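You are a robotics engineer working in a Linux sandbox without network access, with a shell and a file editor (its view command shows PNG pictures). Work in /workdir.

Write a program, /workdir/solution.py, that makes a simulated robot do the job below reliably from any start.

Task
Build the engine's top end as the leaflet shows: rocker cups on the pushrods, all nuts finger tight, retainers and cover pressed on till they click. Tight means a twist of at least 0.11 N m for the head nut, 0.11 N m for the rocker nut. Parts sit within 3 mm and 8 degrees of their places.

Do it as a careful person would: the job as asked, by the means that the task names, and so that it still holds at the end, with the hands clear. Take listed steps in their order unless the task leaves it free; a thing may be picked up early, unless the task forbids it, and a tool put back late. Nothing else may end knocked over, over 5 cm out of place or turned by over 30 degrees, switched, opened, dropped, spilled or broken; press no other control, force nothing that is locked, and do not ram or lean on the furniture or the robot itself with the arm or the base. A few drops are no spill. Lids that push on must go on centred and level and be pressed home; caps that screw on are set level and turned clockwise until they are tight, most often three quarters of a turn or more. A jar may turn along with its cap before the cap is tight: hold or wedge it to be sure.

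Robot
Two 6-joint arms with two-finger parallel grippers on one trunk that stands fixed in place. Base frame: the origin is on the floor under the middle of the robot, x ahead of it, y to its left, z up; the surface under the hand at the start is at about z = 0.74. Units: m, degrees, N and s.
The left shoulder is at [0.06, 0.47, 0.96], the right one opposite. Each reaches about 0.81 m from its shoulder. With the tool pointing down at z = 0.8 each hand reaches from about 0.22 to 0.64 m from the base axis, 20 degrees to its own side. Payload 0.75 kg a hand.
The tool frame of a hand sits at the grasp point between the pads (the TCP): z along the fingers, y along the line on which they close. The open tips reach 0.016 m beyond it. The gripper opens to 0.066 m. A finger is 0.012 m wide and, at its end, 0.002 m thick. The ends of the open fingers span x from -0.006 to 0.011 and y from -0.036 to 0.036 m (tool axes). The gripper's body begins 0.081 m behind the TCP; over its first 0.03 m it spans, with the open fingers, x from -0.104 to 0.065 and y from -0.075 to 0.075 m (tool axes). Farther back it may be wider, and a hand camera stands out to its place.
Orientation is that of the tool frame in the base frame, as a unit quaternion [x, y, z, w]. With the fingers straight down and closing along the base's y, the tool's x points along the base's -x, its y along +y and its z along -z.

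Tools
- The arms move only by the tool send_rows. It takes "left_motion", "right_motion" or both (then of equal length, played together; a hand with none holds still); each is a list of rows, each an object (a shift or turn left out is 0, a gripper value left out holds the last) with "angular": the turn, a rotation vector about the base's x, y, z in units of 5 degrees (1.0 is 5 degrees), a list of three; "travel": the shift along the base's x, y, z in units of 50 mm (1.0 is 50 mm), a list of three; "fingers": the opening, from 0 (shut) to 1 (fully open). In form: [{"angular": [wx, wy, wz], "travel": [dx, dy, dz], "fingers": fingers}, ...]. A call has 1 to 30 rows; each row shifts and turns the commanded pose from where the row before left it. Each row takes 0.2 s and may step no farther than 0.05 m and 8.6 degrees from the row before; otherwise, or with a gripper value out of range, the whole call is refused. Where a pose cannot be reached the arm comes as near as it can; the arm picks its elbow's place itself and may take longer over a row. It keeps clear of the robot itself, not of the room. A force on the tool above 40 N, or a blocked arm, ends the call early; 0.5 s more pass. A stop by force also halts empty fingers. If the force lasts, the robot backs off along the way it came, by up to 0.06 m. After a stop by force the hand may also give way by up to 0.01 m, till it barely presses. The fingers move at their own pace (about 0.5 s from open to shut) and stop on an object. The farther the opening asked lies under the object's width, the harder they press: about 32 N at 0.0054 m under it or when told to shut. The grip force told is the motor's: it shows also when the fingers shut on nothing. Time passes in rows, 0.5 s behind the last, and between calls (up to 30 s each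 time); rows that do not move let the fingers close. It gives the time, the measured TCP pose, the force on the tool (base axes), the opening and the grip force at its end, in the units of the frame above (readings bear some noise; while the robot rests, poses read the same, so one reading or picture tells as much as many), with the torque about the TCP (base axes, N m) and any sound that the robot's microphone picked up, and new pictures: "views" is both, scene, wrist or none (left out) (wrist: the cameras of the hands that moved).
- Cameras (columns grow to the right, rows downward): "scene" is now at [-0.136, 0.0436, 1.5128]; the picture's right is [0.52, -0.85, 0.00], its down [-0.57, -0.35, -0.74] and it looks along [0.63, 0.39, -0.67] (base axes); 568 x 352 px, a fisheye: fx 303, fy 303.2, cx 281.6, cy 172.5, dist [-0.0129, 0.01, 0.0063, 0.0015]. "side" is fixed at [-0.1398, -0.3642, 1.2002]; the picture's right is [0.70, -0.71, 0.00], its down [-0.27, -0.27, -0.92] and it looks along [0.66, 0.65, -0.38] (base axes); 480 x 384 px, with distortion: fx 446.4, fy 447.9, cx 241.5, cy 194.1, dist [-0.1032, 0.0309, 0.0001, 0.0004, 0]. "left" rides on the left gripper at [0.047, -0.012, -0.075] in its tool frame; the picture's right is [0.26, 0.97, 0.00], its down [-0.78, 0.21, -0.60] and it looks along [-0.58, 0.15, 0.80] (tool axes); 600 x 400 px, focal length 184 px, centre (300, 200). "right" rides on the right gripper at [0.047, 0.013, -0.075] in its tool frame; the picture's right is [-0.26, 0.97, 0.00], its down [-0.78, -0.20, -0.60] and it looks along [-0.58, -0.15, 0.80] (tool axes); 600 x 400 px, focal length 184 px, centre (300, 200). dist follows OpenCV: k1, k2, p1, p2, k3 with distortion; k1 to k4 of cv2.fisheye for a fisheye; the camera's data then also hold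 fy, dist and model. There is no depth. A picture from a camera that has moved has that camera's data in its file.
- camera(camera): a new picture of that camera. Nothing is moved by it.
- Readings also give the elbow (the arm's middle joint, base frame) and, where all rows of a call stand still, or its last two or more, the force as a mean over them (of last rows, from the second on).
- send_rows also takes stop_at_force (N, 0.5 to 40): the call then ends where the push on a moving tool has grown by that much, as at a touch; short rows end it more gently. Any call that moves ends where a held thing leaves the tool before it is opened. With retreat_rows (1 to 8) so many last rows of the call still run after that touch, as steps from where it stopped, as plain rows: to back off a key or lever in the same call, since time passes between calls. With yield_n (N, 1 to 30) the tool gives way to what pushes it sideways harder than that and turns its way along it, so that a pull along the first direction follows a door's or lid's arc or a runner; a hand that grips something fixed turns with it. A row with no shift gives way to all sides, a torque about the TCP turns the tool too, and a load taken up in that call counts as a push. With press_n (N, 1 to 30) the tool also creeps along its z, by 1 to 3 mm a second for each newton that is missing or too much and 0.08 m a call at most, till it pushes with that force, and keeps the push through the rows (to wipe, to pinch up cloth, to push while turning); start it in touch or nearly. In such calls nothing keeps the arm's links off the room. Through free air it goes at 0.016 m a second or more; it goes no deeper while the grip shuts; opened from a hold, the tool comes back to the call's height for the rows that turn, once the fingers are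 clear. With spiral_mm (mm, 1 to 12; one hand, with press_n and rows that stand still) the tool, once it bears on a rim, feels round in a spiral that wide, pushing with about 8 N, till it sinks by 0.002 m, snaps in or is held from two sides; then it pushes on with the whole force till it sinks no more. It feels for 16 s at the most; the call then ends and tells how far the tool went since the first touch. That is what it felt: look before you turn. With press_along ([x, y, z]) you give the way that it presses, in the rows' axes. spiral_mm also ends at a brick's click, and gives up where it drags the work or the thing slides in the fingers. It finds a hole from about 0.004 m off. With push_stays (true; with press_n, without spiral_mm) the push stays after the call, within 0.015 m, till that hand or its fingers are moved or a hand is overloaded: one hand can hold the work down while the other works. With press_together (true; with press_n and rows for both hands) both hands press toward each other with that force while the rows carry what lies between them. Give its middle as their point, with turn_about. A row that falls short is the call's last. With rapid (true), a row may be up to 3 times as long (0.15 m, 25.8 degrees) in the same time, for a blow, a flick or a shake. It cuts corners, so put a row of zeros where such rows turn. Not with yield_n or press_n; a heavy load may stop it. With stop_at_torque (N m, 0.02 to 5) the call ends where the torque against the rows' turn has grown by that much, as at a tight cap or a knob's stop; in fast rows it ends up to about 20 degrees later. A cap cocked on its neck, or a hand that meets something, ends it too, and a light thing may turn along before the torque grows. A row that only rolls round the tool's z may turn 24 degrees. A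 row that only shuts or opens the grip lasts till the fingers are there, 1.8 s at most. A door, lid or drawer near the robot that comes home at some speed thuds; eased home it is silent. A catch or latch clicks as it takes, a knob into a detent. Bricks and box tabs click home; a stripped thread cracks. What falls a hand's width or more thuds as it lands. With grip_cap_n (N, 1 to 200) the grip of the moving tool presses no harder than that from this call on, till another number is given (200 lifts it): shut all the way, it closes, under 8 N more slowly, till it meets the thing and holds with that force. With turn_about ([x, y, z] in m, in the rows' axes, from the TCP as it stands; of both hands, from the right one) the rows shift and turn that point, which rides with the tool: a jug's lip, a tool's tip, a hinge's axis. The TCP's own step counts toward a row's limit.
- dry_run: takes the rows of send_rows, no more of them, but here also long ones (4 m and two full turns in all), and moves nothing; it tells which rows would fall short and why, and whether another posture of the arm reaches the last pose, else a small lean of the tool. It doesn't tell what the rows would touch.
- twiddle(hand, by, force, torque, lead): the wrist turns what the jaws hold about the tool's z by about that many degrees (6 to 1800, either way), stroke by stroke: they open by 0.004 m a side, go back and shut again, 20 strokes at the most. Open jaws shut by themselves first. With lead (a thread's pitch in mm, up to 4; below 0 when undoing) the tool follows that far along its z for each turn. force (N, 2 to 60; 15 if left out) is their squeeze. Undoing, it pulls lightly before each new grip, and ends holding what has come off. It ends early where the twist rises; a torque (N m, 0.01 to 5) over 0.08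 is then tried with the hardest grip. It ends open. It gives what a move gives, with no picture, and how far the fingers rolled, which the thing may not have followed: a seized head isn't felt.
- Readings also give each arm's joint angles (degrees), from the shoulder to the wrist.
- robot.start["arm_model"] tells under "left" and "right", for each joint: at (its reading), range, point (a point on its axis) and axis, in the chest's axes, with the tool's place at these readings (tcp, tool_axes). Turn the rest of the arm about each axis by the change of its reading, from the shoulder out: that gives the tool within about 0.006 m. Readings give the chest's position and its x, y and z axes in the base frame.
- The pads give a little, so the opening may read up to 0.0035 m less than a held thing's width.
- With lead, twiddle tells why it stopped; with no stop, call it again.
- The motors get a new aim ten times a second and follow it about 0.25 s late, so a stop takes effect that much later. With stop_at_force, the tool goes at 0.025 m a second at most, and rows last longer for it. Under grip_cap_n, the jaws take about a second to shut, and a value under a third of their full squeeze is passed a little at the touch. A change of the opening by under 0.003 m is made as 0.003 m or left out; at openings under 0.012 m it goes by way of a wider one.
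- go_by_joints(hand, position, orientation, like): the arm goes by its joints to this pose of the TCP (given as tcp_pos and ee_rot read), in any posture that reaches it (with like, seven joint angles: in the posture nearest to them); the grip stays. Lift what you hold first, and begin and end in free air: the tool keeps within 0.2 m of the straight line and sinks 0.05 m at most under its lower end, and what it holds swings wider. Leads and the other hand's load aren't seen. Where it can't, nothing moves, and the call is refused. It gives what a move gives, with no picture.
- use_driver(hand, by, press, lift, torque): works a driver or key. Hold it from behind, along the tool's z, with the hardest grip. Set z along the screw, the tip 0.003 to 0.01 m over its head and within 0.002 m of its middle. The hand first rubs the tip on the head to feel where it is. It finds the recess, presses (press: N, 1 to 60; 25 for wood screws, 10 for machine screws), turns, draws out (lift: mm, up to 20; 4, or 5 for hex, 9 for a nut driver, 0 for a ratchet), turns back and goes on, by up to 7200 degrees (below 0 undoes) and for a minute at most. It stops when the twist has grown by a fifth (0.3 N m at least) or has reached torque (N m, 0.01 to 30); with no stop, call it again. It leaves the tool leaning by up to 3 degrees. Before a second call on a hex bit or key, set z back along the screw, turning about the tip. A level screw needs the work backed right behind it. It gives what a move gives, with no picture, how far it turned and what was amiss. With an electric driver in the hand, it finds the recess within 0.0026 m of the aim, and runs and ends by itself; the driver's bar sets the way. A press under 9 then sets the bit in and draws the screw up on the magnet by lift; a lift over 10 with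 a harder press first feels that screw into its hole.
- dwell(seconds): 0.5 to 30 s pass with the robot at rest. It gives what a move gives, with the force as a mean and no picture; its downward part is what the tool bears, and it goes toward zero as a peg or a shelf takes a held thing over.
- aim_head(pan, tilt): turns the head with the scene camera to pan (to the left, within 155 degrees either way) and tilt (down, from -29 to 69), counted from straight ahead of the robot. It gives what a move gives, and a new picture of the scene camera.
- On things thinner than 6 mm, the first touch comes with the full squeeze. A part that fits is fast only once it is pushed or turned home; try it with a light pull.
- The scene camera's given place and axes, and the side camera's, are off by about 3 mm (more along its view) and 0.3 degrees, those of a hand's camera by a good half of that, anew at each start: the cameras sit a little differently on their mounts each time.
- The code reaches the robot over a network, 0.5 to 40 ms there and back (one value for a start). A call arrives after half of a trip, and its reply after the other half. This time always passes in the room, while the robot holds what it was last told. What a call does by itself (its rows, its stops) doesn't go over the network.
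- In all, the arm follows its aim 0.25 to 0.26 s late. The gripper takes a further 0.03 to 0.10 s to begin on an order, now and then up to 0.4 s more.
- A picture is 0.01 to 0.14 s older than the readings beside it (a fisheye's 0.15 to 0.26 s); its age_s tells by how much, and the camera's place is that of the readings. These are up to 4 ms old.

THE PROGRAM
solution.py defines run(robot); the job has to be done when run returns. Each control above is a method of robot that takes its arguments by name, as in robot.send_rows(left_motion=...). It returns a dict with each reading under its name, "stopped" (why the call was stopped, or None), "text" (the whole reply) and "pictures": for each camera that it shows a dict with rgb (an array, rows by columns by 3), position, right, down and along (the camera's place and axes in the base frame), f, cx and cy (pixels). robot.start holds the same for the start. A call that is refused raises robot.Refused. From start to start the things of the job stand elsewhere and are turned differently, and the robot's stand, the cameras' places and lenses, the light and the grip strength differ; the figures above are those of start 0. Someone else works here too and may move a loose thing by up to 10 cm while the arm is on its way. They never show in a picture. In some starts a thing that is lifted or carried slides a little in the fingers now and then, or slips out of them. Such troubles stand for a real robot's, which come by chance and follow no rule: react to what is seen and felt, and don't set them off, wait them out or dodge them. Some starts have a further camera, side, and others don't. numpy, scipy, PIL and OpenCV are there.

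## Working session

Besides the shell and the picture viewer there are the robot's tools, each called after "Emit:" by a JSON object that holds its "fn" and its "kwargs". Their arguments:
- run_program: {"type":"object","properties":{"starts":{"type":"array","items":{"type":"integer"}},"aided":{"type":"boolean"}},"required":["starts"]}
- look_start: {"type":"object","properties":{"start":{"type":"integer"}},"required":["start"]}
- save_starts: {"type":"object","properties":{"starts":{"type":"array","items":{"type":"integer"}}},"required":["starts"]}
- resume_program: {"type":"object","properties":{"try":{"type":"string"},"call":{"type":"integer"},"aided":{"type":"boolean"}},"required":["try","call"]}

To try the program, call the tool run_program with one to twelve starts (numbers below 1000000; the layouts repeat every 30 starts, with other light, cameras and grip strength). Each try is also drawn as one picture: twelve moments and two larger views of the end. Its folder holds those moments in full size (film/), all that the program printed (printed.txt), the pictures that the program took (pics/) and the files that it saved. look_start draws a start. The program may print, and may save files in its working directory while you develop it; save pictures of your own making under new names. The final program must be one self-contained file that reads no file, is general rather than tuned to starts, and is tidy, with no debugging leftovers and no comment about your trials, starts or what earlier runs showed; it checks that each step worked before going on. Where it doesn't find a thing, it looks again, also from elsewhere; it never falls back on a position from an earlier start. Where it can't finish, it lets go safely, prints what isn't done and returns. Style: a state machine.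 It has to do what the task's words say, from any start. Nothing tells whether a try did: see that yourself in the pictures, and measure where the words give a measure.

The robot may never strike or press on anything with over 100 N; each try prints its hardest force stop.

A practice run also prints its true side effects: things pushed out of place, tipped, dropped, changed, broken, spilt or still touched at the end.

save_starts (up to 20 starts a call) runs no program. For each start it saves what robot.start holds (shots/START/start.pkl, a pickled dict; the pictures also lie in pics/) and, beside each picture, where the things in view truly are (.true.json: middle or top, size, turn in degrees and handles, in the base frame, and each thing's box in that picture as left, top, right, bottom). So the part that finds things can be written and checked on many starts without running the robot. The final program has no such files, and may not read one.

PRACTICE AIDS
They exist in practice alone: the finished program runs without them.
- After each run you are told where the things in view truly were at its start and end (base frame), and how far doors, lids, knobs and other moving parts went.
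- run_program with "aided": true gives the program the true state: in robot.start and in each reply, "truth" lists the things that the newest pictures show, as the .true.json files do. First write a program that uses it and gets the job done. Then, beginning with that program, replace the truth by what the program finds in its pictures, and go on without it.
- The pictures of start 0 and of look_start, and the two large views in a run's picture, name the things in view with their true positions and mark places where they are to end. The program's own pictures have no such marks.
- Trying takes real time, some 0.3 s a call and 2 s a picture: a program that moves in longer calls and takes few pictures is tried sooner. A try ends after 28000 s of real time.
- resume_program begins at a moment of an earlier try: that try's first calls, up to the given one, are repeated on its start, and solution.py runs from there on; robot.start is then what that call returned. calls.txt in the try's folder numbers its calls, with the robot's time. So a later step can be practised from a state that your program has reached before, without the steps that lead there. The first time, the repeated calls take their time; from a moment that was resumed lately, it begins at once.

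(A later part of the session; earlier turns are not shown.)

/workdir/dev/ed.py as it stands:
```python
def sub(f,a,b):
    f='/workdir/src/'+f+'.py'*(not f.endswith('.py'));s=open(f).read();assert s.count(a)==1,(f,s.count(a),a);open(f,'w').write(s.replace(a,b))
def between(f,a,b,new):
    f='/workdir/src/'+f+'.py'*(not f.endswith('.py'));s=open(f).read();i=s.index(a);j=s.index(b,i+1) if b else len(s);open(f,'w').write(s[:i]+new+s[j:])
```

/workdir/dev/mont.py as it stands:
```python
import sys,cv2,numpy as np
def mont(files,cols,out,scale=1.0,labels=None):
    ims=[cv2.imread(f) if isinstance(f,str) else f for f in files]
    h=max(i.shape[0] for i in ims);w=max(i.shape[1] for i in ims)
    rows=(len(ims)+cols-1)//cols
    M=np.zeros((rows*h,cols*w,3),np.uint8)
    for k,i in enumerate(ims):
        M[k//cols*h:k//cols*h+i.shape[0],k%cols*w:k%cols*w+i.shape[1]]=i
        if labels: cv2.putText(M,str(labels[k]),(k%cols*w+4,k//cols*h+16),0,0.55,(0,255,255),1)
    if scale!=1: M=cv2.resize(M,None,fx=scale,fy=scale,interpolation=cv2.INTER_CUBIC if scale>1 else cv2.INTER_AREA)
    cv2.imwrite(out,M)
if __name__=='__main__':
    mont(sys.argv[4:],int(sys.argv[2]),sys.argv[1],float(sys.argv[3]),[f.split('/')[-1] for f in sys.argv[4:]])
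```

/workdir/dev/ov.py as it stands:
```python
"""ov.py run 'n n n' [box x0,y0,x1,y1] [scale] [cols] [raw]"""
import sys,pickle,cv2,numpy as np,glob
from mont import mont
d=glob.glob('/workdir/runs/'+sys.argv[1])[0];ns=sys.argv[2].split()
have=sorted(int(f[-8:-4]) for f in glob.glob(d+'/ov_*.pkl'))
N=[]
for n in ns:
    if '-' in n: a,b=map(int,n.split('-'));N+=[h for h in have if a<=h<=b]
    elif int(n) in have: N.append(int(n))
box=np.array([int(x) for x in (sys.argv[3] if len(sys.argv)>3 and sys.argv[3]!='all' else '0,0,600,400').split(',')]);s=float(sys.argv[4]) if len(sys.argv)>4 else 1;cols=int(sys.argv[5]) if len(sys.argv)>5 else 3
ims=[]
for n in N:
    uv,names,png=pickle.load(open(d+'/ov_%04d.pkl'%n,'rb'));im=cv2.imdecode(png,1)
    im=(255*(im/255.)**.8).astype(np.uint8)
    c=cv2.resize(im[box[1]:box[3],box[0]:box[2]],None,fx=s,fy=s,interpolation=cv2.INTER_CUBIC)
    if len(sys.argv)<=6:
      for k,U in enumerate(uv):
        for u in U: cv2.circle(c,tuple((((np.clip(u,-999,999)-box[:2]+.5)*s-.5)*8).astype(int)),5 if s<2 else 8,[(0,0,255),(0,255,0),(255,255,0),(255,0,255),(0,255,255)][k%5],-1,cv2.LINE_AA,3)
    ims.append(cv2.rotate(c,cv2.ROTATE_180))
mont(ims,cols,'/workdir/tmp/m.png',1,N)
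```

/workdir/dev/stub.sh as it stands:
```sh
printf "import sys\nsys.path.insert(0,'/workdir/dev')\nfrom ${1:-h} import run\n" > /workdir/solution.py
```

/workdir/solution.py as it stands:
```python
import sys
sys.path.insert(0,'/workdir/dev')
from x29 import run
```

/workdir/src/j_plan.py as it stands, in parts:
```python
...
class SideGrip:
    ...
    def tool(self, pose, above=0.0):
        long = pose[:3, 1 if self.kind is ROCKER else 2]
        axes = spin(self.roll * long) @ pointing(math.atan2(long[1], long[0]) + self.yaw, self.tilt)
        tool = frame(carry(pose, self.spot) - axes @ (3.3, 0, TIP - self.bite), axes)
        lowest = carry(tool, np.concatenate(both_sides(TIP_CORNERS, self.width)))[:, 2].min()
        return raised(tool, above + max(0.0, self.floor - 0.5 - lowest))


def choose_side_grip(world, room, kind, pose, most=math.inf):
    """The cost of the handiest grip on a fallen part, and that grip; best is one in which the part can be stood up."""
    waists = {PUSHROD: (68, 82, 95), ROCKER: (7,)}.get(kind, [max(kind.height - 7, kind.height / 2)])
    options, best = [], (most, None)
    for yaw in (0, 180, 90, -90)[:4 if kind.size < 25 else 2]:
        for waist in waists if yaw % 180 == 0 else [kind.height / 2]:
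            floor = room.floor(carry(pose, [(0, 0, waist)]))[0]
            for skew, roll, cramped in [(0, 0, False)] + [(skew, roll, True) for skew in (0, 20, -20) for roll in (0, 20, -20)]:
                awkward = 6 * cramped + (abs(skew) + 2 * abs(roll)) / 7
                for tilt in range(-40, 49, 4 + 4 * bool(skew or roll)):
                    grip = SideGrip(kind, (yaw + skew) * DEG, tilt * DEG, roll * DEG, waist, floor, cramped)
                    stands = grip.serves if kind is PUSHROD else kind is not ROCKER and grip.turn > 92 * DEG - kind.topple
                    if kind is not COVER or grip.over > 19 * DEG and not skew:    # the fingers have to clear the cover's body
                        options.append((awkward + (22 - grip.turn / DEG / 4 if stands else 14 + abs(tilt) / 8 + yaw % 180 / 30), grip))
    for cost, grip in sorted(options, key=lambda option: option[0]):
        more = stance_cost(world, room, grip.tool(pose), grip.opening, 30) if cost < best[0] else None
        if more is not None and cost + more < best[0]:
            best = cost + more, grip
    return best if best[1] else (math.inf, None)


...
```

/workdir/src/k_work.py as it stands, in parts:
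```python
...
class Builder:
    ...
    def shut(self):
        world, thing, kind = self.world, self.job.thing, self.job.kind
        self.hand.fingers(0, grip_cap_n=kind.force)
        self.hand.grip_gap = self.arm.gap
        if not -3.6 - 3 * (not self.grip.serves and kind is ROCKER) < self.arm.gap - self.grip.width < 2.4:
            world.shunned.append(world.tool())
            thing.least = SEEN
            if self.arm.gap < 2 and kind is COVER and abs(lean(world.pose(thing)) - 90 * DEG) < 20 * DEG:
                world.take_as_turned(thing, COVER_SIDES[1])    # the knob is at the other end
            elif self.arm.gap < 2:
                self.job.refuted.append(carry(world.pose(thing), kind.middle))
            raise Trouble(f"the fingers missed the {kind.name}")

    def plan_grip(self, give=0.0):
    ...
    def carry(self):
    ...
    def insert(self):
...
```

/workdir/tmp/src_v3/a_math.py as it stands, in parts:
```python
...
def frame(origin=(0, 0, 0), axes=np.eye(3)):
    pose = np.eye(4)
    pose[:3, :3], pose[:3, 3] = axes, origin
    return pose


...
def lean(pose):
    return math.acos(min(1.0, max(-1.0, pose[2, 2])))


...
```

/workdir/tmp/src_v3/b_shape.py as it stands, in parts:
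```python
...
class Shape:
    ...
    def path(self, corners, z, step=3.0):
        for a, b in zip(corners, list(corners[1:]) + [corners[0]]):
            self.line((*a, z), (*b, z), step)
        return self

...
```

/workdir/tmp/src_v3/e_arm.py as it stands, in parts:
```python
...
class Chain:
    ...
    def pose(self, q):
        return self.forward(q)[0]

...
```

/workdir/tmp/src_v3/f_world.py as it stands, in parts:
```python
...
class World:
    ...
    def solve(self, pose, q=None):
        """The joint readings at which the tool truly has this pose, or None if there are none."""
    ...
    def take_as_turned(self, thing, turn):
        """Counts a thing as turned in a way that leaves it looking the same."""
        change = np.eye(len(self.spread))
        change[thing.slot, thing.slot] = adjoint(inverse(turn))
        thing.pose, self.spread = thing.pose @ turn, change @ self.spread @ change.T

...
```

```bash
cd /workdir; awk '/== 301 approach/{f=1} /== 309/{f=0} f' runs/080_start106/log.txt | cut -c1-170; awk '/== 318 approach/{f=1} /== 324/{f=0} f' runs/080_start106/log.txt | cut -c1-170; python3 dev/ov.py 080_start106 '303 304 305 320' all 0.8 2; sh dev/stub.sh x30
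```

```text
== 301 approach cover left 1 tries 4 cpu 1
  303 t1502 travel err [-0.4  0.2  0.2] [-0.2 -0.   0.3] F[ 1 -1  2] gap 39.0/0N cover:0.56 head:0.57  
    SideGrip yaw 180 tilt 48 rake 0 [-35.   8. 146.   7. -21.  -1.] [437.7 741.  779.1] [ 29.1 -86.9  28.8]
== 303 grasp cover left 1 tries 4 cpu 1
  304 t1504 line err [-0.5  2.3  0.2] [ 0.1 -0.2  0.1] F[-2 -1  2] gap 39.0/0N cover:0.20 head:0.58  
  305 t1505 line err [0.5 1.4 1.4] [ 0.1 -0.3 -0.2] F[ 3  2 -3] gap 39.0/0N cover:0.18 head:0.55  
  306 t1508 line err [1.7 1.4 0.9] [ 0.3 -0.2  0.1] F[ 0 -1 -2] gap 39.0/0N cover:0.31 head:0.56  
== 306 search cover left 1 tries 4 cpu 2
  307 t1512 travel err [1.  0.5 0.1] [0.1 0.  0.2] F[-4 -3 -1] gap 66.0/0N cover:0.03 head:0.70  
    found 1.03 [379.9 698.1 782. ] [-107.9  -36.5 -105.2] lean 92 15s
  308 t1532 travel err [0.9 0.4 1.3] [ 0.  -0.1 -0.2] F[1 2 0] gap 66.0/0N block:0.67 cover:0.65 head:0.57  
    found 0.88 [380.1 697.9 782. ] [-107.9  -37.  -105.5] lean 92 29s
== 308 approach cover left 1 tries 5 cpu 47
  309 t1567 travel err [-3.1 -2.7 -1.5] [-0.8  0.9 -0.5] F[-4 -3  0] gap 39.0/0N cover:0.73 head:0.59  
    SideGrip yaw 0 tilt -28 rake 0 [-36.  57.  45.   2. 109.   2.] [382.4 698.4 780.5] [-30.7  87.   27.8]
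== 318 approach cover left 1 tries 6 cpu 49
  320 t1590 travel err [-0.8  0.3 -0.5] [0.2 0.  0.4] F[1 0 2] gap 39.3/0N cover:0.49 head:0.54  
    SideGrip yaw 180 tilt 48 rake 0 [-35.   8. 146.   8. -20.  -2.] [440.7 743.1 779.7] [ 105.7   34.2 -105.8]
== 320 grasp cover left 1 tries 6 cpu 49
  321 t1591 line err [ 0.7 -1.2  3.9] [ 0.3 -0.6 -0.2] F[-3 -3  7] gap 39.3/0N cover:0.46 head:0.55  
  322 t1595 line err [-0.3 -0.5 -0.6] [-0.1  0.2  0.2] F[-2 -1  2] gap 39.3/0N cover:0.29 head:0.50  
  323 t1596 fingers  F[-2 -1  2] gap 26.9/33N   
== 323 lift cover left 1 tries 6 cpu 50
    SLIP [-2.7  0.1  4.3] [-0.7 -0.6  0.3] [-3.4  0.7  3.7]
  324 t1598 line err [-1.7 -0.8 -3. ] [-0.2  0.4  0.1] F[ 2  1 -5] gap 26.9/33N cover:0.76 head:0.57 held [-55.    0.7  75. ] 42 
```

Emit:
{"fn": "resume_program", "kwargs": {"try": "078_start112", "call": 80}}

```text
start 112: the program ran to its end; ended at 266 s after 6 calls; force stops 0; side effects: wj head is still touched; picture: runs/081_start112/film.png
truly, at the start (base frame, m): locating dowel middle [0.493, 0.161, 0.76], turned -63.0 degrees; locating dowel middle [0.516, 0.117, 0.76], turned -63.0 degrees; copper head gasket middle [0.326, 0.478, 0.755], turned -117.0 degrees; cylinder head middle [0.517, 0.503, 0.784], turned -94.0 degrees; valve spring middle [0.44, 0.134, 0.761], turned -63.0 degrees; engine pushrod middle [0.548, 0.055, 0.805], turned -63.0 degrees; rocker arm middle [0.465, 0.023, 0.757], turned -63.0 degrees; valve spring middle [0.463, 0.09, 0.761], turned -63.0 degrees; engine pushrod middle [0.573, 0.006, 0.805], turned -63.0 degrees; rocker arm middle [0.485, -0.017, 0.757], turned -63.0 degrees; head nut middle [0.333, 0.079, 0.761], turned -63.0 degrees; head nut middle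 [0.359, 0.028, 0.761], turned -63.0 degrees; head nut middle [0.386, -0.024, 0.761], turned -63.0 degrees; head nut middle [0.412, -0.076, 0.761], turned -63.0 degrees; spring retainer middle [0.386, 0.107, 0.754], turned -63.0 degrees; rocker nut middle [0.53, -0.041, 0.757], turned -63.0 degrees
truly, at the end (base frame, m): locating dowel middle [0.445, 0.394, 0.824], turned -61.0 degrees; locating dowel middle [0.445, 0.286, 0.824], turned -40.0 degrees; copper head gasket middle [0.454, 0.339, 0.823], turned -90.0 degrees; cylinder head middle [0.489, 0.492, 0.816], turned -91.0 degrees; valve spring middle [0.44, 0.134, 0.761], turned -63.0 degrees; engine pushrod middle [0.548, 0.055, 0.805], turned -63.0 degrees; rocker arm middle [0.465, 0.023, 0.757], turned -63.0 degrees; valve spring middle [0.463, 0.09, 0.761], turned -63.0 degrees; engine pushrod middle [0.573, 0.006, 0.805], turned -63.0 degrees; rocker arm middle [0.485, -0.017, 0.757], turned -63.0 degrees; head nut middle [0.333, 0.079, 0.761], turned -63.0 degrees; head nut middle [0.359, 0.028, 0.761], turned -63.0 degrees; head nut middle [0.386, -0.024, 0.761], turned -63.0 degrees; head nut middle [0.412, -0.076, 0.761], turned -63.0 degrees; spring retainer middle [0.386, 0.107, 0.754], turned -63.0 degrees; rocker nut middle [0.53, -0.041, 0.757], turned -63.0 degrees
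resumed /workdir/runs/078_start112/ck_0080_247.80.pkl
carry 2 []
```

View /workdir/tmp/m.png

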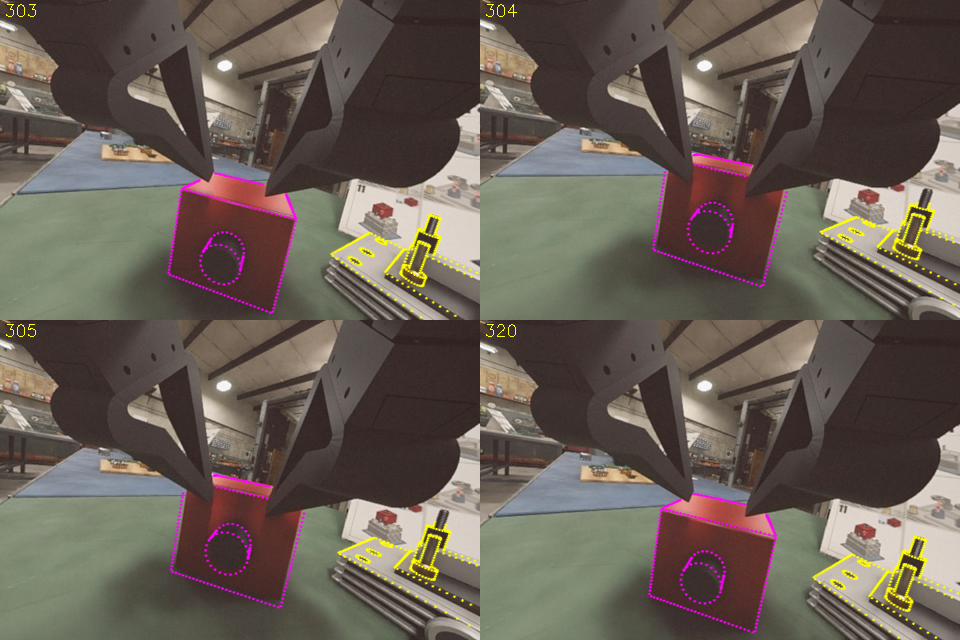

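```bash
cd /workdir; python3 - <<'E'
import sys; sys.path.insert(0,'dev')
from ed import *
sub('k_work','''            thing.least = SEEN
            if self.arm.gap < 2 and kind is COVER and abs(lean(world.pose(thing)) - 90 * DEG) < 20 * DEG:
                world.take_as_turned(thing, COVER_SIDES[1])    # the knob is at the other end
            elif self.arm.gap < 2:
                self.job.refuted.append(carry(world.pose(thing), kind.middle))
''','''            if self.arm.gap < 2 and kind is COVER and abs(lean(world.pose(thing)) - 90 * DEG) < 20 * DEG:
                world.lay(thing, world.pose(thing) @ COVER_SIDES[1])    # the knob is at the other end
            else:
                self.job.refuted += [carry(world.pose(thing), kind.middle)] * (self.arm.gap < 2)
                thing.least = SEEN
''')
E
grep -n "def is_seen" -B4 -A12 src/*.py | cut -c1-170; sh dev/stub.sh x30
```

```text
src/f_world.py-17-        self.support = None       # in the newest picture; None if it was hardly in view
src/f_world.py-18-        self.least = SEEN         # the support at which it counts as seen
src/f_world.py-19-
src/f_world.py-20-
src/f_world.py:21:def is_seen(thing):
src/f_world.py-22-    return (thing.support or 0.0) > thing.least
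src/f_world.py-23-
src/f_world.py-24-
src/f_world.py-25-def is_missing(thing):
src/f_world.py-26-    return thing.support is not None and thing.support < 0.25
src/f_world.py-27-
src/f_world.py-28-
src/f_world.py-29-def has_risen(thing, before, after):
src/f_world.py-30-    """A pushrod that swings in the fingers looks as if it had slid up between them, which it does not do."""
src/f_world.py-31-    return thing.kind is PUSHROD and (inverse(before) @ after)[2, 3] > 2.0
src/f_world.py-32-
src/f_world.py-33-
```

Emit:
{"fn": "resume_program", "kwargs": {"try": "079_start106", "call": 294}}

```text
start 106: the program ran to its end; ended at 1560 s after 28 calls; force stops 1, the hardest at 42 N; side effects: wj valve cover is still touched; picture: runs/082_start106/film.png
truly, at the start (base frame, m): locating dowel middle [0.559, 0.13, 0.76], turned -105.0 degrees; locating dowel middle [0.546, 0.082, 0.76], turned -105.0 degrees; copper head gasket middle [0.305, 0.578, 0.755], turned -102.0 degrees; cylinder head middle [0.511, 0.569, 0.784], turned -99.0 degrees; valve spring middle [0.501, 0.145, 0.761], turned -105.0 degrees; engine pushrod middle [0.529, 0.014, 0.805], turned -105.0 degrees; rocker arm middle [0.446, 0.046, 0.757], turned -105.0 degrees; valve spring middle [0.488, 0.097, 0.761], turned -105.0 degrees; engine pushrod middle [0.515, -0.039, 0.805], turned -105.0 degrees; rocker arm middle [0.435, 0.002, 0.757], turned -105.0 degrees; head nut middle [0.385, 0.175, 0.761], turned -105.0 degrees; head nut middle [0.37, 0.119, 0.761], turned -105.0 degrees; head nut middle [0.355, 0.063, 0.761], turned -105.0 degrees; head nut middle [0.341, 0.007, 0.761], turned -105.0 degrees; spring retainer middle [0.443, 0.16, 0.754], turned -105.0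 degrees; rocker nut middle [0.451, -0.046, 0.757], turned -105.0 degrees
truly, at the end (base frame, m): locating dowel middle [0.559, 0.13, 0.76], turned -105.0 degrees; locating dowel middle [0.546, 0.082, 0.76], turned -105.0 degrees; copper head gasket middle [0.293, 0.578, 0.755], turned -110.0 degrees; cylinder head middle [0.511, 0.569, 0.784], turned -99.0 degrees; valve spring middle [0.501, 0.145, 0.761], turned -105.0 degrees; engine pushrod middle [0.529, 0.014, 0.805], turned -105.0 degrees; rocker arm middle [0.446, 0.046, 0.757], turned -105.0 degrees; valve spring middle [0.488, 0.097, 0.761], turned -105.0 degrees; engine pushrod middle [0.515, -0.039, 0.805], turned -105.0 degrees; rocker arm middle [0.435, 0.002, 0.757], turned -105.0 degrees; head nut middle [0.385, 0.175, 0.761], turned -105.0 degrees; head nut middle [0.37, 0.119, 0.761], turned -105.0 degrees; head nut middle [0.355, 0.063, 0.761], turned -105.0 degrees; head nut middle [0.341, 0.007, 0.761], turned -105.0 degrees; spring retainer middle [0.443, 0.16, 0.754], turned -105.0 degrees; rocker nut middle [0.451, -0.046, 0.757], turned -105.0 degrees
resumed /workdir/runs/080_start106/ck_0294_1476.80.pkl
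grasp: the fingers missed the cover
carry 5 ['set', '0.91/0']
```

```bash
cd /workdir; awk '/== 301 approach/{f=1} f' runs/082_start106/log.txt | cut -c1-200 | head -40
```

```text
(no output)
```

```bash
cd /workdir; cut -c1-220 runs/082_start106/log.txt | head -60
```

```text
!! resumed /workdir/runs/080_start106/ck_0294_1476.80.pkl
== 294 approach cover left 1 tries 3 cpu 0
  295 t1483 travel err [-1.6 -0.2 -1.7] [ 0.2  0.6 -0.5] F[ 0 -1  1] gap 39.0/0N cover:0.71 head:0.58  
    SideGrip yaw 0 tilt -28 rake 0 [-36.  56.  46.   2. 108.   3.] [378.3 696.4 778.8] [-29.1  86.2  29.1]
== 295 grasp cover left 1 tries 3 cpu 0
  296 t1485 line err [-0.9 -0.5  8.1] [ 0.3  0.2 -1. ] F[-2 -2 11] gap 38.9/0N cover:0.71 head:0.47  
    >> 297 stopped in row 13 (left hand): the force on the tool passed its limit at 42 N (the readings are from after the stop); the commanded pose is now the measured one
  299 t1489 line err [11.7  9.7 40. ] [ 2.7 -3.8 -1.4] F[-4 -2 -1] gap 39.0/0N cover:0.32 head:0.54  
  300 t1490 fingers  F[ 4  2 -1] gap 0.0/26N   
!! grasp: the fingers missed the cover
== 300 recover cover left 1 tries 4 cpu 1
  302 t1492 fingers  F[-4 -3  0] gap 44.1/0N   
  303 t1494 line err [-0.7 -0.1 -0.4] [-0.1  0.3  0.1] F[ 0  1 -2] gap 44.1/0N cover:0.83 head:0.59  
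== 303 approach cover left 1 tries 4 cpu 1
  304 t1501 travel err [ 0.5 -1.1  1.6] [-0.3 -0.3  0.4] F[1 0 2] gap 39.0/0N cover:0.57 head:0.56  
    SideGrip yaw 180 tilt 48 rake 0 [-34.   8. 145.   8. -20.  -2.] [442.8 744.9 779. ] [ 29.1 -87.   29. ]
== 304 grasp cover left 1 tries 4 cpu 2
  305 t1503 line err [4.9 2.2 6.9] [ 0.5 -1.3  0.1] F[-6 -5 12] gap 39.0/0N cover:0.31 head:0.54  
  306 t1506 line err [1.8 1.7 1.4] [ 0.5 -0.  -0.8] F[-1 -1  3] gap 39.0/0N cover:0.12 head:0.49  
  307 t1507 line err [-0.4  1.7  0.1] [ 0.1 -0.  -0. ] F[1 0 2] gap 39.0/0N cover:0.12 head:0.51  
  308 t1509 line err [-0.4  0.6  1.1] [ 0.2 -0.1  0. ] F[ 1  1 -2] gap 39.0/0N cover:0.15 head:0.52  
  309 t1510 fingers  F[1 0 0] gap 26.9/33N   
== 309 lift cover left 1 tries 4 cpu 2
    SLIP [-7.8  0.4  7.2] [ 0.9  4.1 -0.3] [-2.5 -0.4 10.7]
  310 t1512 line err [-1.   1.7 -2.2] [-0.1  0.1  0.2] F[ 1  1 -6] gap 27.1/33N cover:0.79 head:0.54 held [-53.7  -0.5  82.8] 38 
== 310 regrip cover left 1 tries 4 cpu 3
    spot tool lean 38 part lean 0 settles [360. 706. 740.] [ 0.  0. 30.] 1s
  312 t1522 travel err [-2.  -0.1 -2.6] [0.  0.3 0.3] F[ 0  1 -1] gap 27.1/33N gasket:0.14 cover:0.84 head:0.72 held [-53.4  -0.3  82.8] 38 
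  313 t1524 line err [-1.4 -0.7 -0.1] [-0.2  0.4 -0.1] F[-2  0  2] gap 27.1/33N gasket:0.08 cover:0.85 held [-53.4  -0.3  82.5] 38 
  314 t1525 fingers  F[-1 -1  1] gap 34.1/0N   
  315 t1527 line err [-1.5 -0.1 -1.5] [0.1 0.2 0.1] F[-3 -3  0] gap 34.1/0N   
  316 t1529 line err [-1.   0.1 -0.9] [-0.1  0.5  0.1] F[-1  0 -2] gap 34.1/0N gasket:0.10 cover:0.88 head:0.80  
  317 t1534 travel err [1.6 1.4 1.8] [ 0.1 -0.3  0.1] F[3 1 0] gap 66.0/0N gasket:0.27 cover:0.82  
    found 0.91 [359.6 706.  739.8] [-0.  -0.1 29.8] lean 0 11s
== 317 approach cover left 1 tries 5 cpu 17
  318 t1552 travel err [ 1.3  1.8 -0.3] [ 0.   0.2 -0.1] F[-2  0  1] gap 44.0/0N gasket:0.16 cover:0.85 head:0.56  
    Grip yaw -24 tilt 0 rake 0 [-38.  15. 108.   2.  59. -60.] [359.2 705.3 740. ] [  -0.2    0.1 -150.1]
== 318 grasp cover left 1 tries 5 cpu 18
  319 t1554 line err [-0.8  0.6  0.4] [-0.1 -0.  -0. ] F[1 0 2] gap 44.0/0N gasket:0.09 cover:0.79 head:0.56  
  320 t1556 line err [-0.5  0.7  0.7] [-0.1 -0.   0. ] F[0 0 4] gap 44.0/0N gasket:0.08 cover:0.84 head:0.54  
  321 t1558 fingers  F[ 1 -1  8] gap 26.9/33N   
== 321 lift cover left 1 tries 5 cpu 18
  322 t1560 line err [-0.4 -0.3 -1.9] [-0.1  0.2 -0. ] F[ 0  0 -4] gap 26.9/33N gasket:0.09 cover:0.77 head:0.75 held [ 1.7  0.1 91.6] 0 
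```

```bash
cd /workdir; python3 - <<'E'
import sys; sys.path.insert(0,'dev')
from ed import *
sub('j_plan','''        tool = frame(carry(pose, self.spot) - axes @ (3.3, 0, TIP - self.bite), axes)
''','''        outward = 0.35 * above * (self.kind is COVER)    # the fingers come in past the cover's edge
        tool = frame(carry(pose, self.spot + outward * UP) - axes @ (3.3, 0, TIP - self.bite), axes)
''')
E
echo "cover 5" > tmp/arg; sh dev/stub.sh x29; cat dev/build.py
```

```text
import glob,re,sys
parts=[open(f).read().strip('\n') for f in sorted(glob.glob('/workdir/src/*.py'))]
open(sys.argv[1] if len(sys.argv)>1 else '/workdir/solution.py','w').write('\n\n\n'.join(parts)+'\n')
```

Emit:
{"fn": "run_program", "kwargs": {"starts": [101,104,106,107,110]}}

```text
start 101: the program ran to its end; ended at 443 s after 96 calls; force stops 0; side effects: none; picture: runs/083_start101/film.png
truly, at the start (base frame, m): locating dowel middle [0.573, 0.091, 0.76], turned -106.0 degrees; locating dowel middle [0.56, 0.042, 0.76], turned -106.0 degrees; copper head gasket middle [0.355, 0.565, 0.755], turned -94.0 degrees; cylinder head middle [0.525, 0.578, 0.784], turned -75.0 degrees; valve spring middle [0.515, 0.107, 0.761], turned -106.0 degrees; engine pushrod middle [0.541, -0.025, 0.805], turned -106.0 degrees; rocker arm middle [0.459, 0.008, 0.757], turned -106.0 degrees; valve spring middle [0.502, 0.059, 0.761], turned -106.0 degrees; engine pushrod middle [0.526, -0.078, 0.805], turned -106.0 degrees; rocker arm middle [0.446, -0.035, 0.757], turned -106.0 degrees; head nut middle [0.4, 0.139, 0.761], turned -106.0 degrees; head nut middle [0.384, 0.083, 0.761], turned -106.0 degrees; head nut middle [0.369, 0.027, 0.761], turned -106.0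 degrees; head nut middle [0.353, -0.029, 0.761], turned -106.0 degrees; spring retainer middle [0.458, 0.123, 0.754], turned -106.0 degrees; rocker nut middle [0.462, -0.083, 0.757], turned -106.0 degrees
truly, at the end (base frame, m): locating dowel middle [0.573, 0.091, 0.76], turned -106.0 degrees; locating dowel middle [0.56, 0.042, 0.76], turned -106.0 degrees; copper head gasket middle [0.355, 0.563, 0.755], turned -94.0 degrees; cylinder head middle [0.525, 0.578, 0.784], turned -75.0 degrees; valve spring middle [0.515, 0.107, 0.761], turned -106.0 degrees; engine pushrod middle [0.541, -0.025, 0.805], turned -106.0 degrees; rocker arm middle [0.459, 0.008, 0.757], turned -106.0 degrees; valve spring middle [0.502, 0.059, 0.761], turned -106.0 degrees; engine pushrod middle [0.526, -0.078, 0.805], turned -106.0 degrees; rocker arm middle [0.446, -0.035, 0.757], turned -106.0 degrees; head nut middle [0.4, 0.139, 0.761], turned -106.0 degrees; head nut middle [0.384, 0.083, 0.761], turned -106.0 degrees; head nut middle [0.369, 0.027, 0.761], turned -106.0 degrees; head nut middle [0.353, -0.029, 0.761], turned -106.0 degrees; spring retainer middle [0.458, 0.123, 0.754], turned -106.0 degrees; rocker nut middle [0.462, -0.083, 0.757], turned -106.0 degrees
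ok1(6/0) ok1(0/0) 
57 recover tries 9 0.83/179 0.87/179 set 0.76/90 [approach: a pose is out of reach] [approach: a pose is out of reach] [approach: a pose is out of reach] [approach: a pose is out of reach]

start 104: the program ran to its end; ended at 474 s after 107 calls; force stops 0; side effects: none; picture: runs/083_start104/film.png
truly, at the start (base frame, m): locating dowel middle [0.518, 0.158, 0.76], turned -89.0 degrees; locating dowel middle [0.518, 0.108, 0.76], turned -89.0 degrees; copper head gasket middle [0.383, 0.55, 0.755], turned -68.0 degrees; cylinder head middle [0.555, 0.559, 0.784], turned -97.0 degrees; valve spring middle [0.458, 0.157, 0.761], turned -89.0 degrees; engine pushrod middle [0.519, 0.038, 0.805], turned -89.0 degrees; rocker arm middle [0.431, 0.047, 0.757], turned -89.0 degrees; valve spring middle [0.458, 0.107, 0.761], turned -89.0 degrees; engine pushrod middle [0.52, -0.017, 0.805], turned -89.0 degrees; rocker arm middle [0.431, 0.002, 0.757], turned -89.0 degrees; head nut middle [0.338, 0.156, 0.761], turned -89.0 degrees; head nut middle [0.339, 0.098, 0.761], turned -89.0 degrees; head nut middle [0.339, 0.04, 0.761], turned -89.0 degrees; head nut middle [0.34, -0.018, 0.761], turned -89.0 degrees; spring retainer middle [0.398, 0.156, 0.754], turned -89.0 degrees; rocker nut middle [0.46, -0.04, 0.757], turned -89.0 degrees
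truly, at the end (base frame, m): locating dowel middle [0.518, 0.158, 0.76], turned -89.0 degrees; locating dowel middle [0.518, 0.108, 0.76], turned -89.0 degrees; copper head gasket middle [0.383, 0.55, 0.755], turned -68.0 degrees; cylinder head middle [0.555, 0.559, 0.784], turned -97.0 degrees; valve spring middle [0.458, 0.157, 0.761], turned -89.0 degrees; engine pushrod middle [0.519, 0.038, 0.805], turned -89.0 degrees; rocker arm middle [0.431, 0.047, 0.757], turned -89.0 degrees; valve spring middle [0.458, 0.107, 0.761], turned -89.0 degrees; engine pushrod middle [0.52, -0.017, 0.805], turned -89.0 degrees; rocker arm middle [0.431, 0.002, 0.757], turned -89.0 degrees; head nut middle [0.338, 0.156, 0.761], turned -89.0 degrees; head nut middle [0.339, 0.098, 0.761], turned -89.0 degrees; head nut middle [0.339, 0.04, 0.761], turned -89.0 degrees; head nut middle [0.34, -0.018, 0.761], turned -89.0 degrees; spring retainer middle [0.398, 0.156, 0.754], turned -89.0 degrees; rocker nut middle [0.46, -0.04, 0.757], turned -89.0 degrees
ok1(9/0) 
32 carry tries 4 0.89/91 0.76/91 set 0.76/90 0.89/91 0.79/91 set 0.93/0
 
81 recover tries 9 0.83/91 0.78/92 [approach: a pose is out of reach] [approach: a pose is out of reach] [approach: a pose is out of reach] [approach: a pose is out of reach] [approach: a p

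start 106: the program ran to its end; ended at 640 s after 125 calls; force stops 0; side effects: none; picture: runs/083_start106/film.png
truly, at the start (base frame, m): locating dowel middle [0.559, 0.13, 0.76], turned -105.0 degrees; locating dowel middle [0.546, 0.082, 0.76], turned -105.0 degrees; copper head gasket middle [0.305, 0.578, 0.755], turned -102.0 degrees; cylinder head middle [0.511, 0.569, 0.784], turned -99.0 degrees; valve spring middle [0.501, 0.145, 0.761], turned -105.0 degrees; engine pushrod middle [0.529, 0.014, 0.805], turned -105.0 degrees; rocker arm middle [0.446, 0.046, 0.757], turned -105.0 degrees; valve spring middle [0.488, 0.097, 0.761], turned -105.0 degrees; engine pushrod middle [0.515, -0.039, 0.805], turned -105.0 degrees; rocker arm middle [0.435, 0.002, 0.757], turned -105.0 degrees; head nut middle [0.385, 0.175, 0.761], turned -105.0 degrees; head nut middle [0.37, 0.119, 0.761], turned -105.0 degrees; head nut middle [0.355, 0.063, 0.761], turned -105.0 degrees; head nut middle [0.341, 0.007, 0.761], turned -105.0 degrees; spring retainer middle [0.443, 0.16, 0.754], turned -105.0 degrees; rocker nut middle [0.451, -0.046, 0.757], turned -105.0 degrees
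truly, at the end (base frame, m): locating dowel middle [0.559, 0.13, 0.76], turned -105.0 degrees; locating dowel middle [0.546, 0.082, 0.76], turned -105.0 degrees; copper head gasket middle [0.303, 0.575, 0.755], turned -102.0 degrees; cylinder head middle [0.511, 0.569, 0.784], turned -100.0 degrees; valve spring middle [0.501, 0.145, 0.761], turned -105.0 degrees; engine pushrod middle [0.529, 0.014, 0.805], turned -105.0 degrees; rocker arm middle [0.446, 0.046, 0.757], turned -105.0 degrees; valve spring middle [0.488, 0.097, 0.761], turned -105.0 degrees; engine pushrod middle [0.515, -0.039, 0.805], turned -105.0 degrees; rocker arm middle [0.435, 0.002, 0.757], turned -105.0 degrees; head nut middle [0.385, 0.175, 0.761], turned -105.0 degrees; head nut middle [0.37, 0.119, 0.761], turned -105.0 degrees; head nut middle [0.355, 0.063, 0.761], turned -105.0 degrees; head nut middle [0.341, 0.007, 0.761], turned -105.0 degrees; spring retainer middle [0.443, 0.16, 0.754], turned -105.0 degrees; rocker nut middle [0.451, -0.046, 0.757], turned -105.0 degrees
ok1(7/0) ok2(/91) ok1(4/0) 
74 recover tries 9 0.05/2 0.18/175 0.58/81 0.66/157 set 0.73/90 0.81/91 0.76/92 set 0.71/91 [approach: a pose is out of reach] [approach: a pose is out of reach] [approach: a pose is out of

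start 107: the program ran to its end; ended at 1291 s after 261 calls; force stops 0; side effects: none; picture: runs/083_start107/film.png
truly, at the start (base frame, m): locating dowel middle [0.535, 0.171, 0.76], turned -102.0 degrees; locating dowel middle [0.525, 0.122, 0.76], turned -102.0 degrees; copper head gasket middle [0.309, 0.468, 0.755], turned -93.0 degrees; cylinder head middle [0.496, 0.524, 0.784], turned -117.0 degrees; valve spring middle [0.477, 0.183, 0.761], turned -102.0 degrees; engine pushrod middle [0.511, 0.053, 0.805], turned -102.0 degrees; rocker arm middle [0.426, 0.081, 0.757], turned -102.0 degrees; valve spring middle [0.466, 0.134, 0.761], turned -102.0 degrees; engine pushrod middle [0.499, -0.001, 0.805], turned -102.0 degrees; rocker arm middle [0.417, 0.037, 0.757], turned -102.0 degrees; head nut middle [0.359, 0.208, 0.761], turned -102.0 degrees; head nut middle [0.347, 0.151, 0.761], turned -102.0 degrees; head nut middle [0.335, 0.094, 0.761], turned -102.0 degrees; head nut middle [0.323, 0.037, 0.761], turned -102.0 degrees; spring retainer middle [0.418, 0.195, 0.754], turned -102.0 degrees; rocker nut middle [0.436, -0.01, 0.757], turned -102.0 degrees
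truly, at the end (base frame, m): locating dowel middle [0.535, 0.171, 0.76], turned -102.0 degrees; locating dowel middle [0.525, 0.122, 0.76], turned -102.0 degrees; copper head gasket middle [0.308, 0.466, 0.755], turned -94.0 degrees; cylinder head middle [0.496, 0.524, 0.784], turned -117.0 degrees; valve spring middle [0.477, 0.183, 0.761], turned -102.0 degrees; engine pushrod middle [0.511, 0.053, 0.805], turned -102.0 degrees; rocker arm middle [0.426, 0.081, 0.757], turned -102.0 degrees; valve spring middle [0.466, 0.134, 0.761], turned -102.0 degrees; engine pushrod middle [0.499, -0.001, 0.805], turned -102.0 degrees; rocker arm middle [0.417, 0.037, 0.757], turned -102.0 degrees; head nut middle [0.359, 0.208, 0.761], turned -102.0 degrees; head nut middle [0.347, 0.151, 0.761], turned -102.0 degrees; head nut middle [0.335, 0.094, 0.761], turned -102.0 degrees; head nut middle [0.323, 0.037, 0.761], turned -102.0 degrees; spring retainer middle [0.418, 0.195, 0.754], turned -102.0 degrees; rocker nut middle [0.436, -0.01, 0.757], turned -102.0 degrees

19 carry tries 5 0.55/89 0.71/89 set - 0.22/87 0.94/90 0.73/148 set 0.78/89 set 0.94/0
 ok1(2/0) ok2(2/4) 
122 carry tries 4 0.86/91 0.80/89 set 0.39/16 0.89/89 0.87/91 set 0.92/0
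 
164 approach tries 9 0.04/84 0.02/88 0.19/52 0.03/86 0.02/88 0.02/88 0.03/89 0.38/81 0.50/92 [grasp: the fingers missed] [grasp: the fingers missed] set - 0.02/87 0.03/88 0.18/144 0.03/92 0.0

start 110: the program ran to its end; ended at 596 s after 106 calls; force stops 0; side effects: wj valve cover is still touched; picture: runs/083_start110/film.png
truly, at the start (base frame, m): locating dowel middle [0.49, 0.157, 0.76], turned -102.0 degrees; locating dowel middle [0.48, 0.108, 0.76], turned -102.0 degrees; copper head gasket middle [0.324, 0.546, 0.755], turned -93.0 degrees; cylinder head middle [0.494, 0.545, 0.784], turned -107.0 degrees; valve spring middle [0.432, 0.17, 0.761], turned -102.0 degrees; engine pushrod middle [0.465, 0.04, 0.805], turned -102.0 degrees; rocker arm middle [0.381, 0.068, 0.757], turned -102.0 degrees; valve spring middle [0.421, 0.121, 0.761], turned -102.0 degrees; engine pushrod middle [0.453, -0.014, 0.805], turned -102.0 degrees; rocker arm middle [0.371, 0.024, 0.757], turned -102.0 degrees; head nut middle [0.315, 0.195, 0.761], turned -102.0 degrees; head nut middle [0.302, 0.138, 0.761], turned -102.0 degrees; head nut middle [0.29, 0.082, 0.761], turned -102.0 degrees; head nut middle [0.278, 0.025, 0.761], turned -102.0 degrees; spring retainer middle [0.373, 0.182, 0.754], turned -102.0 degrees; rocker nut middle [0.39, -0.023, 0.757], turned -102.0 degrees
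truly, at the end (base frame, m): locating dowel middle [0.49, 0.157, 0.76], turned -102.0 degrees; locating dowel middle [0.48, 0.108, 0.76], turned -102.0 degrees; copper head gasket middle [0.324, 0.546, 0.755], turned -93.0 degrees; cylinder head middle [0.494, 0.545, 0.784], turned -107.0 degrees; valve spring middle [0.432, 0.17, 0.761], turned -102.0 degrees; engine pushrod middle [0.465, 0.04, 0.805], turned -102.0 degrees; rocker arm middle [0.381, 0.068, 0.757], turned -102.0 degrees; valve spring middle [0.421, 0.121, 0.761], turned -102.0 degrees; engine pushrod middle [0.453, -0.014, 0.805], turned -102.0 degrees; rocker arm middle [0.371, 0.024, 0.757], turned -102.0 degrees; head nut middle [0.315, 0.195, 0.761], turned -102.0 degrees; head nut middle [0.302, 0.138, 0.761], turned -102.0 degrees; head nut middle [0.29, 0.082, 0.761], turned -102.0 degrees; head nut middle [0.278, 0.025, 0.761], turned -102.0 degrees; spring retainer middle [0.373, 0.182, 0.754], turned -102.0 degrees; rocker nut middle [0.39, -0.023, 0.757], turned -102.0 degrees
ok1(1/1) ok1(4/0) 
45 carry tries 4 0.86/116 0.90/65 [grasp: the fingers missed] 1.03/90 0.84/90 set 0.93/0
 ok1(8/0) ok1(4/0)
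```

```bash
cd /workdir; python3 - <<'E'
import sys; sys.path.insert(0,'dev')
from ed import *
sub('j_plan','''        if more is not None and cost + more < best[0]:
            best = cost + more, grip
    return best if best[1] else (math.inf, None)
''','''        if more is not None and cost + more < best[0] and world.solve(grip.tool(pose, grip.depth + 30)) is not None:
            best = cost + more, grip
    return best if best[1] else (math.inf, None)
''')
sub('j_plan','''outward = 0.35 * above * (self.kind is COVER)''','''outward = min(0.35 * above, 10) * (self.kind is COVER)''')
E
awk '/== 164 recover/{f=1} f' runs/083_start107/log.txt | grep -E '^==|found|Grip|!!|spot|fingers' | cut -c1-150 | head -90; grep -n FORCED runs/083_start107/log.txt; grep -n "def travel" -A32 src/h_hand.py
```

```text
== 164 recover cover left 1 tries 0 cpu 0
  166 t792 fingers  F[-1 -1  0] gap 44.5/0N   
== 167 search cover left 1 tries 0 cpu 0
    found 0.04 [530.6 785.3 773.9] [ 86.7  47.5 -95.9] lean 84 0s
    found 0.02 [525.9 780.3 775.2] [ 92.   50.2 -95.9] lean 88 0s
    found 0.19 [350.1 552.1 771. ] [ 40.3 -42.   81.9] lean 53 7s
    found 0.03 [487.5 715.6 775.3] [-87.5 -48.2 -90.7] lean 86 0s
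    found 0.02 [524.8 784.9 775.2] [ 90.5  48.5 -91.5] lean 88 0s
    found 0.02 [523.8 782.  779.1] [ 91.3  47.7 -91.2] lean 89 0s
    found 0.03 [525.9 783.3 777.5] [ 94.8  45.3 -92.8] lean 90 0s
    found 0.38 [361.  533.9 783.6] [81.7 -2.8  1.3] lean 82 20s
    found 0.50 [371.8 507.8 799.4] [ 60.4 -79.9  68.2] lean 92 31s
== 178 approach cover left 1 tries 1 cpu 64
    SideGrip yaw 0 tilt -32 rake 0 [ 38.   5. 135. -52.  52. -17.] [374.4 512.3 799.3] [ 61.5 -78.6  72.6]
== 180 grasp cover left 1 tries 1 cpu 65
  184 t910 fingers  F[ 2 -2  1] gap 0.0/23N   
!! grasp: the fingers missed the cover
== 184 recover cover left 1 tries 2 cpu 66
  186 t912 fingers  F[ 1 -1 -1] gap 43.6/0N   
== 187 approach cover left 1 tries 2 cpu 66
    SideGrip yaw 0 tilt -40 rake 0 [-32.  21. 111.  29.  77.  39.] [367.6 438.4 797.9] [-70.3  64.6  58.5]
== 189 grasp cover left 1 tries 2 cpu 67
  192 t931 fingers  F[1 0 1] gap 0.0/23N   
!! grasp: the fingers missed the cover
== 192 recover cover left 1 tries 3 cpu 67
  194 t933 fingers  F[-1 -1  1] gap 43.9/0N   
== 195 approach cover left 1 tries 3 cpu 68
    RimGrip yaw 360 tilt 60 rake 0 [-36.  20. 127.  33.  54.  20.] [374.5 510.  798. ] [ 77.7  59.  -65.6]
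== 196 grasp cover left 1 tries 3 cpu 69
  199 t946 fingers  F[ 1  2 -2] gap 0.0/23N   
== 199 lift cover left 1 tries 3 cpu 70
== 200 regrip cover left 1 tries 3 cpu 70
    spot tool lean 30 part lean 90 settles [486.5 688.2 784. ] [ 110.4   29.5 -110.4] 1s
  203 t961 fingers  F[2 1 1] gap 6.0/0N   
    found 0.00  0s
== 206 search cover left 1 tries 4 cpu 74
    found 0.02 [524.8 782.1 775.4] [ 89.9  47.7 -92.8] lean 87 0s
    found 0.03 [524.4 779.6 777.4] [ 89.9  50.9 -93.4] lean 88 0s
    found 0.18 [381.1 492.3 837.7] [ 13.6 168.4  54.7] lean 144 11s
    found 0.03 [525.8 775.2 777.7] [ 95.7  51.1 -92.6] lean 92 0s
    found 0.02 [524.4 781.7 776.5] [ 91.8  51.2 -92.7] lean 90 0s
    found 0.03 [525.7 782.1 777.4] [ 94.1  51.4 -91.9] lean 91 0s
    found 0.02 [526.8 781.9 776.7] [ 91.2  50.1 -91.9] lean 89 0s
    found 0.19 [406.8 522.9 816.4] [85.8  3.8  4.2] lean 86 13s
    found 0.02 [527.4 784.3 777.1] [ 86.7  49.7 -97.2] lean 84 0s
== 218 approach cover left 1 tries 5 cpu 103
    Grip yaw 0 tilt 0 rake 0 [ -0.   4. 123.  -3.  53.   1.] [380.9 474.7 740. ] [  0.    0.  -80.1]
== 219 search cover left 1 tries 5 cpu 104
    found 0.12 [392.2 526.5 816.4] [88.8  2.5  0.8] lean 89 12s
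    found 0.20 [359.3 507.6 847.3] [-119.7  128.8    4.1] lean 175 13s
    found 0.25 [240.6 445.6 779.3] [105.4 -38.6 107.2] lean 90 15s
    found 0.02 [529.3 785.1 779.3] [ 91.7  50.6 -94.9] lean 89 0s
    found 0.02 [525.5 779.3 777.7] [ 96.   51.  -94.4] lean 92 0s
    found 0.02 [529.  780.2 779.6] [ 89.5  50.7 -94.3] lean 88 0s
    found 0.35 [372.9 456.2 826.9] [103.  126.4  25.1] lean 157 30s
    found 0.48 [382.6 426.5 793.2] [-15.2 121.8 130.7] lean 86 34s
== 228 approach cover left 1 tries 6 cpu 212
    SideGrip yaw 0 tilt -28 rake 0 [-27.  11. 121.  27.  63.  54.] [381.9 427.6 794.1] [-16.  122.4 129. ]
== 229 grasp cover left 1 tries 6 cpu 212
  232 t1181 fingers  F[0 0 1] gap 0.0/23N   
!! grasp: the fingers missed the cover
== 232 recover cover left 1 tries 7 cpu 213
  234 t1183 fingers  F[0 0 0] gap 44.5/0N   
== 235 approach cover left 1 tries 7 cpu 213
    RimGrip yaw 270 tilt 60 rake 0 [-29.  22. 120.  38.  52.  37.] [374.3 498.4 796.8] [   3.3  120.3 -119.5]
== 236 grasp cover left 1 tries 7 cpu 215
  241 t1200 fingers  F[ 1  1 -2] gap 0.0/20N   
== 241 lift cover left 1 tries 7 cpu 216
== 242 regrip cover left 1 tries 7 cpu 216
    spot tool lean 30 part lean 90 settles [446.5 696.2 784. ] [-52.  -90.8  90.5] 1s
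  245 t1214 fingers  F[2 0 0] gap 6.0/0N   
    found 0.00  0s
== 249 search cover left 1 tries 8 cpu 220
    found 0.02 [523.  782.8 777.1] [ 94.7  47.2 -90.5] lean 91 0s
    found 0.02 [527.2 777.3 777.3] [ 91.8  55.9 -94.3] lean 91 0s
    found 0.12 [362.1 529.5 775.2] [ 61.2 -63.6  69.1] lean 82 8s
    found 0.02 [503.  750.9 739.2] [   3.7    1.1 -122.1] lean 3 0s
    found 0.02 [522.5 784.  775.8] [ 90.3  50.  -89.4] lean 89 0s
    found 0.06 [504.6 753.2 740. ] [  -4.4   -6.3 -117.3] lean 6 0s
    found 0.03 [531.5 781.6 779.4] [ 88.6  55.5 -96.4] lean 88 0s
    found 0.17 [411.3 507.2 809.2] [ 61.8 -64.6  69.7] lean 82 11s
    found 0.02 [526.2 783.6 778. ] [ 88.8  48.  -94.9] lean 86 0s
19:FORCED [372.8 723.8 855.9] [  36.4  -22.3 -120.2]
108:FORCED [451.  700.5 821.9] [ 42.3 -14.  -72.8]
128:FORCED [466.3 721.8 868.9] [ 39.6  22.9 -86.7]
170:FORCED [468.1 720.6 807.8] [ 36.   28.8 -98.9]
231:FORCED [381.  691.4 834. ] [-32.6  23.4 -88.8]
136:    def travel(self, goal, opening=None, look=True):
137-        """Goes to goal over everything: up, across and down, no higher than it has to."""
138-        world, room = self.world, Room(self.world)
139-        start, first, last = world.tool(), self.arm.q, world.solve(goal)
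140-        if last is None:
141-            raise Trouble("a pose is out of reach")
142-        points, sizes = self.body([self.arm.gap] if opening is None else np.linspace(self.arm.gap, opening, 3))
143-
144-        def clearance(q):
145-            return room.clearance(carry(world.tool(q), points), sizes)
146-
147-        ends, best = (clearance(first), clearance(last)), (-1e9, None)
148-        low, high = sorted((start[2, 3], goal[2, 3]))
149-        for level in [low] + list(np.arange(high, max(high, TABLE + 340) + 1, 20)):
150-            corners = [first]
151-            for pose, q in ((start, first), (goal, last)):
152-                corners.append(self.risen(pose, q, level - pose[2, 3]))
153-            if any(q is None for q in corners):
154-                continue
155-            path, way = self.timed(corners + [last])
156-            wanted = np.minimum(18, np.minimum(ends[0] - 1.5 + 0.25 * way, ends[1] - 1.5 + 0.25 * (way[-1] - way)))
157-            spare = min(clearance(q) - need for q, need in zip(path, wanted))
158-            if spare > best[0]:
159-                best = spare, path
160-            if spare > 0:
161-                break
162-        if best[0] < -12 or not self.follow(best[1], opening, look):
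163-            world.shunned.append(goal)
164-            raise Trouble("the arm's way is barred")
165-
166-    def usable(self, stances, opening=None):
167-        room, (points, sizes) = Room(self.world), self.body([opening or self.arm.gap])
168-        stances = [tool for tool in stances if self.world.solve(tool) is not None and not self.world.shuns(tool)]
```

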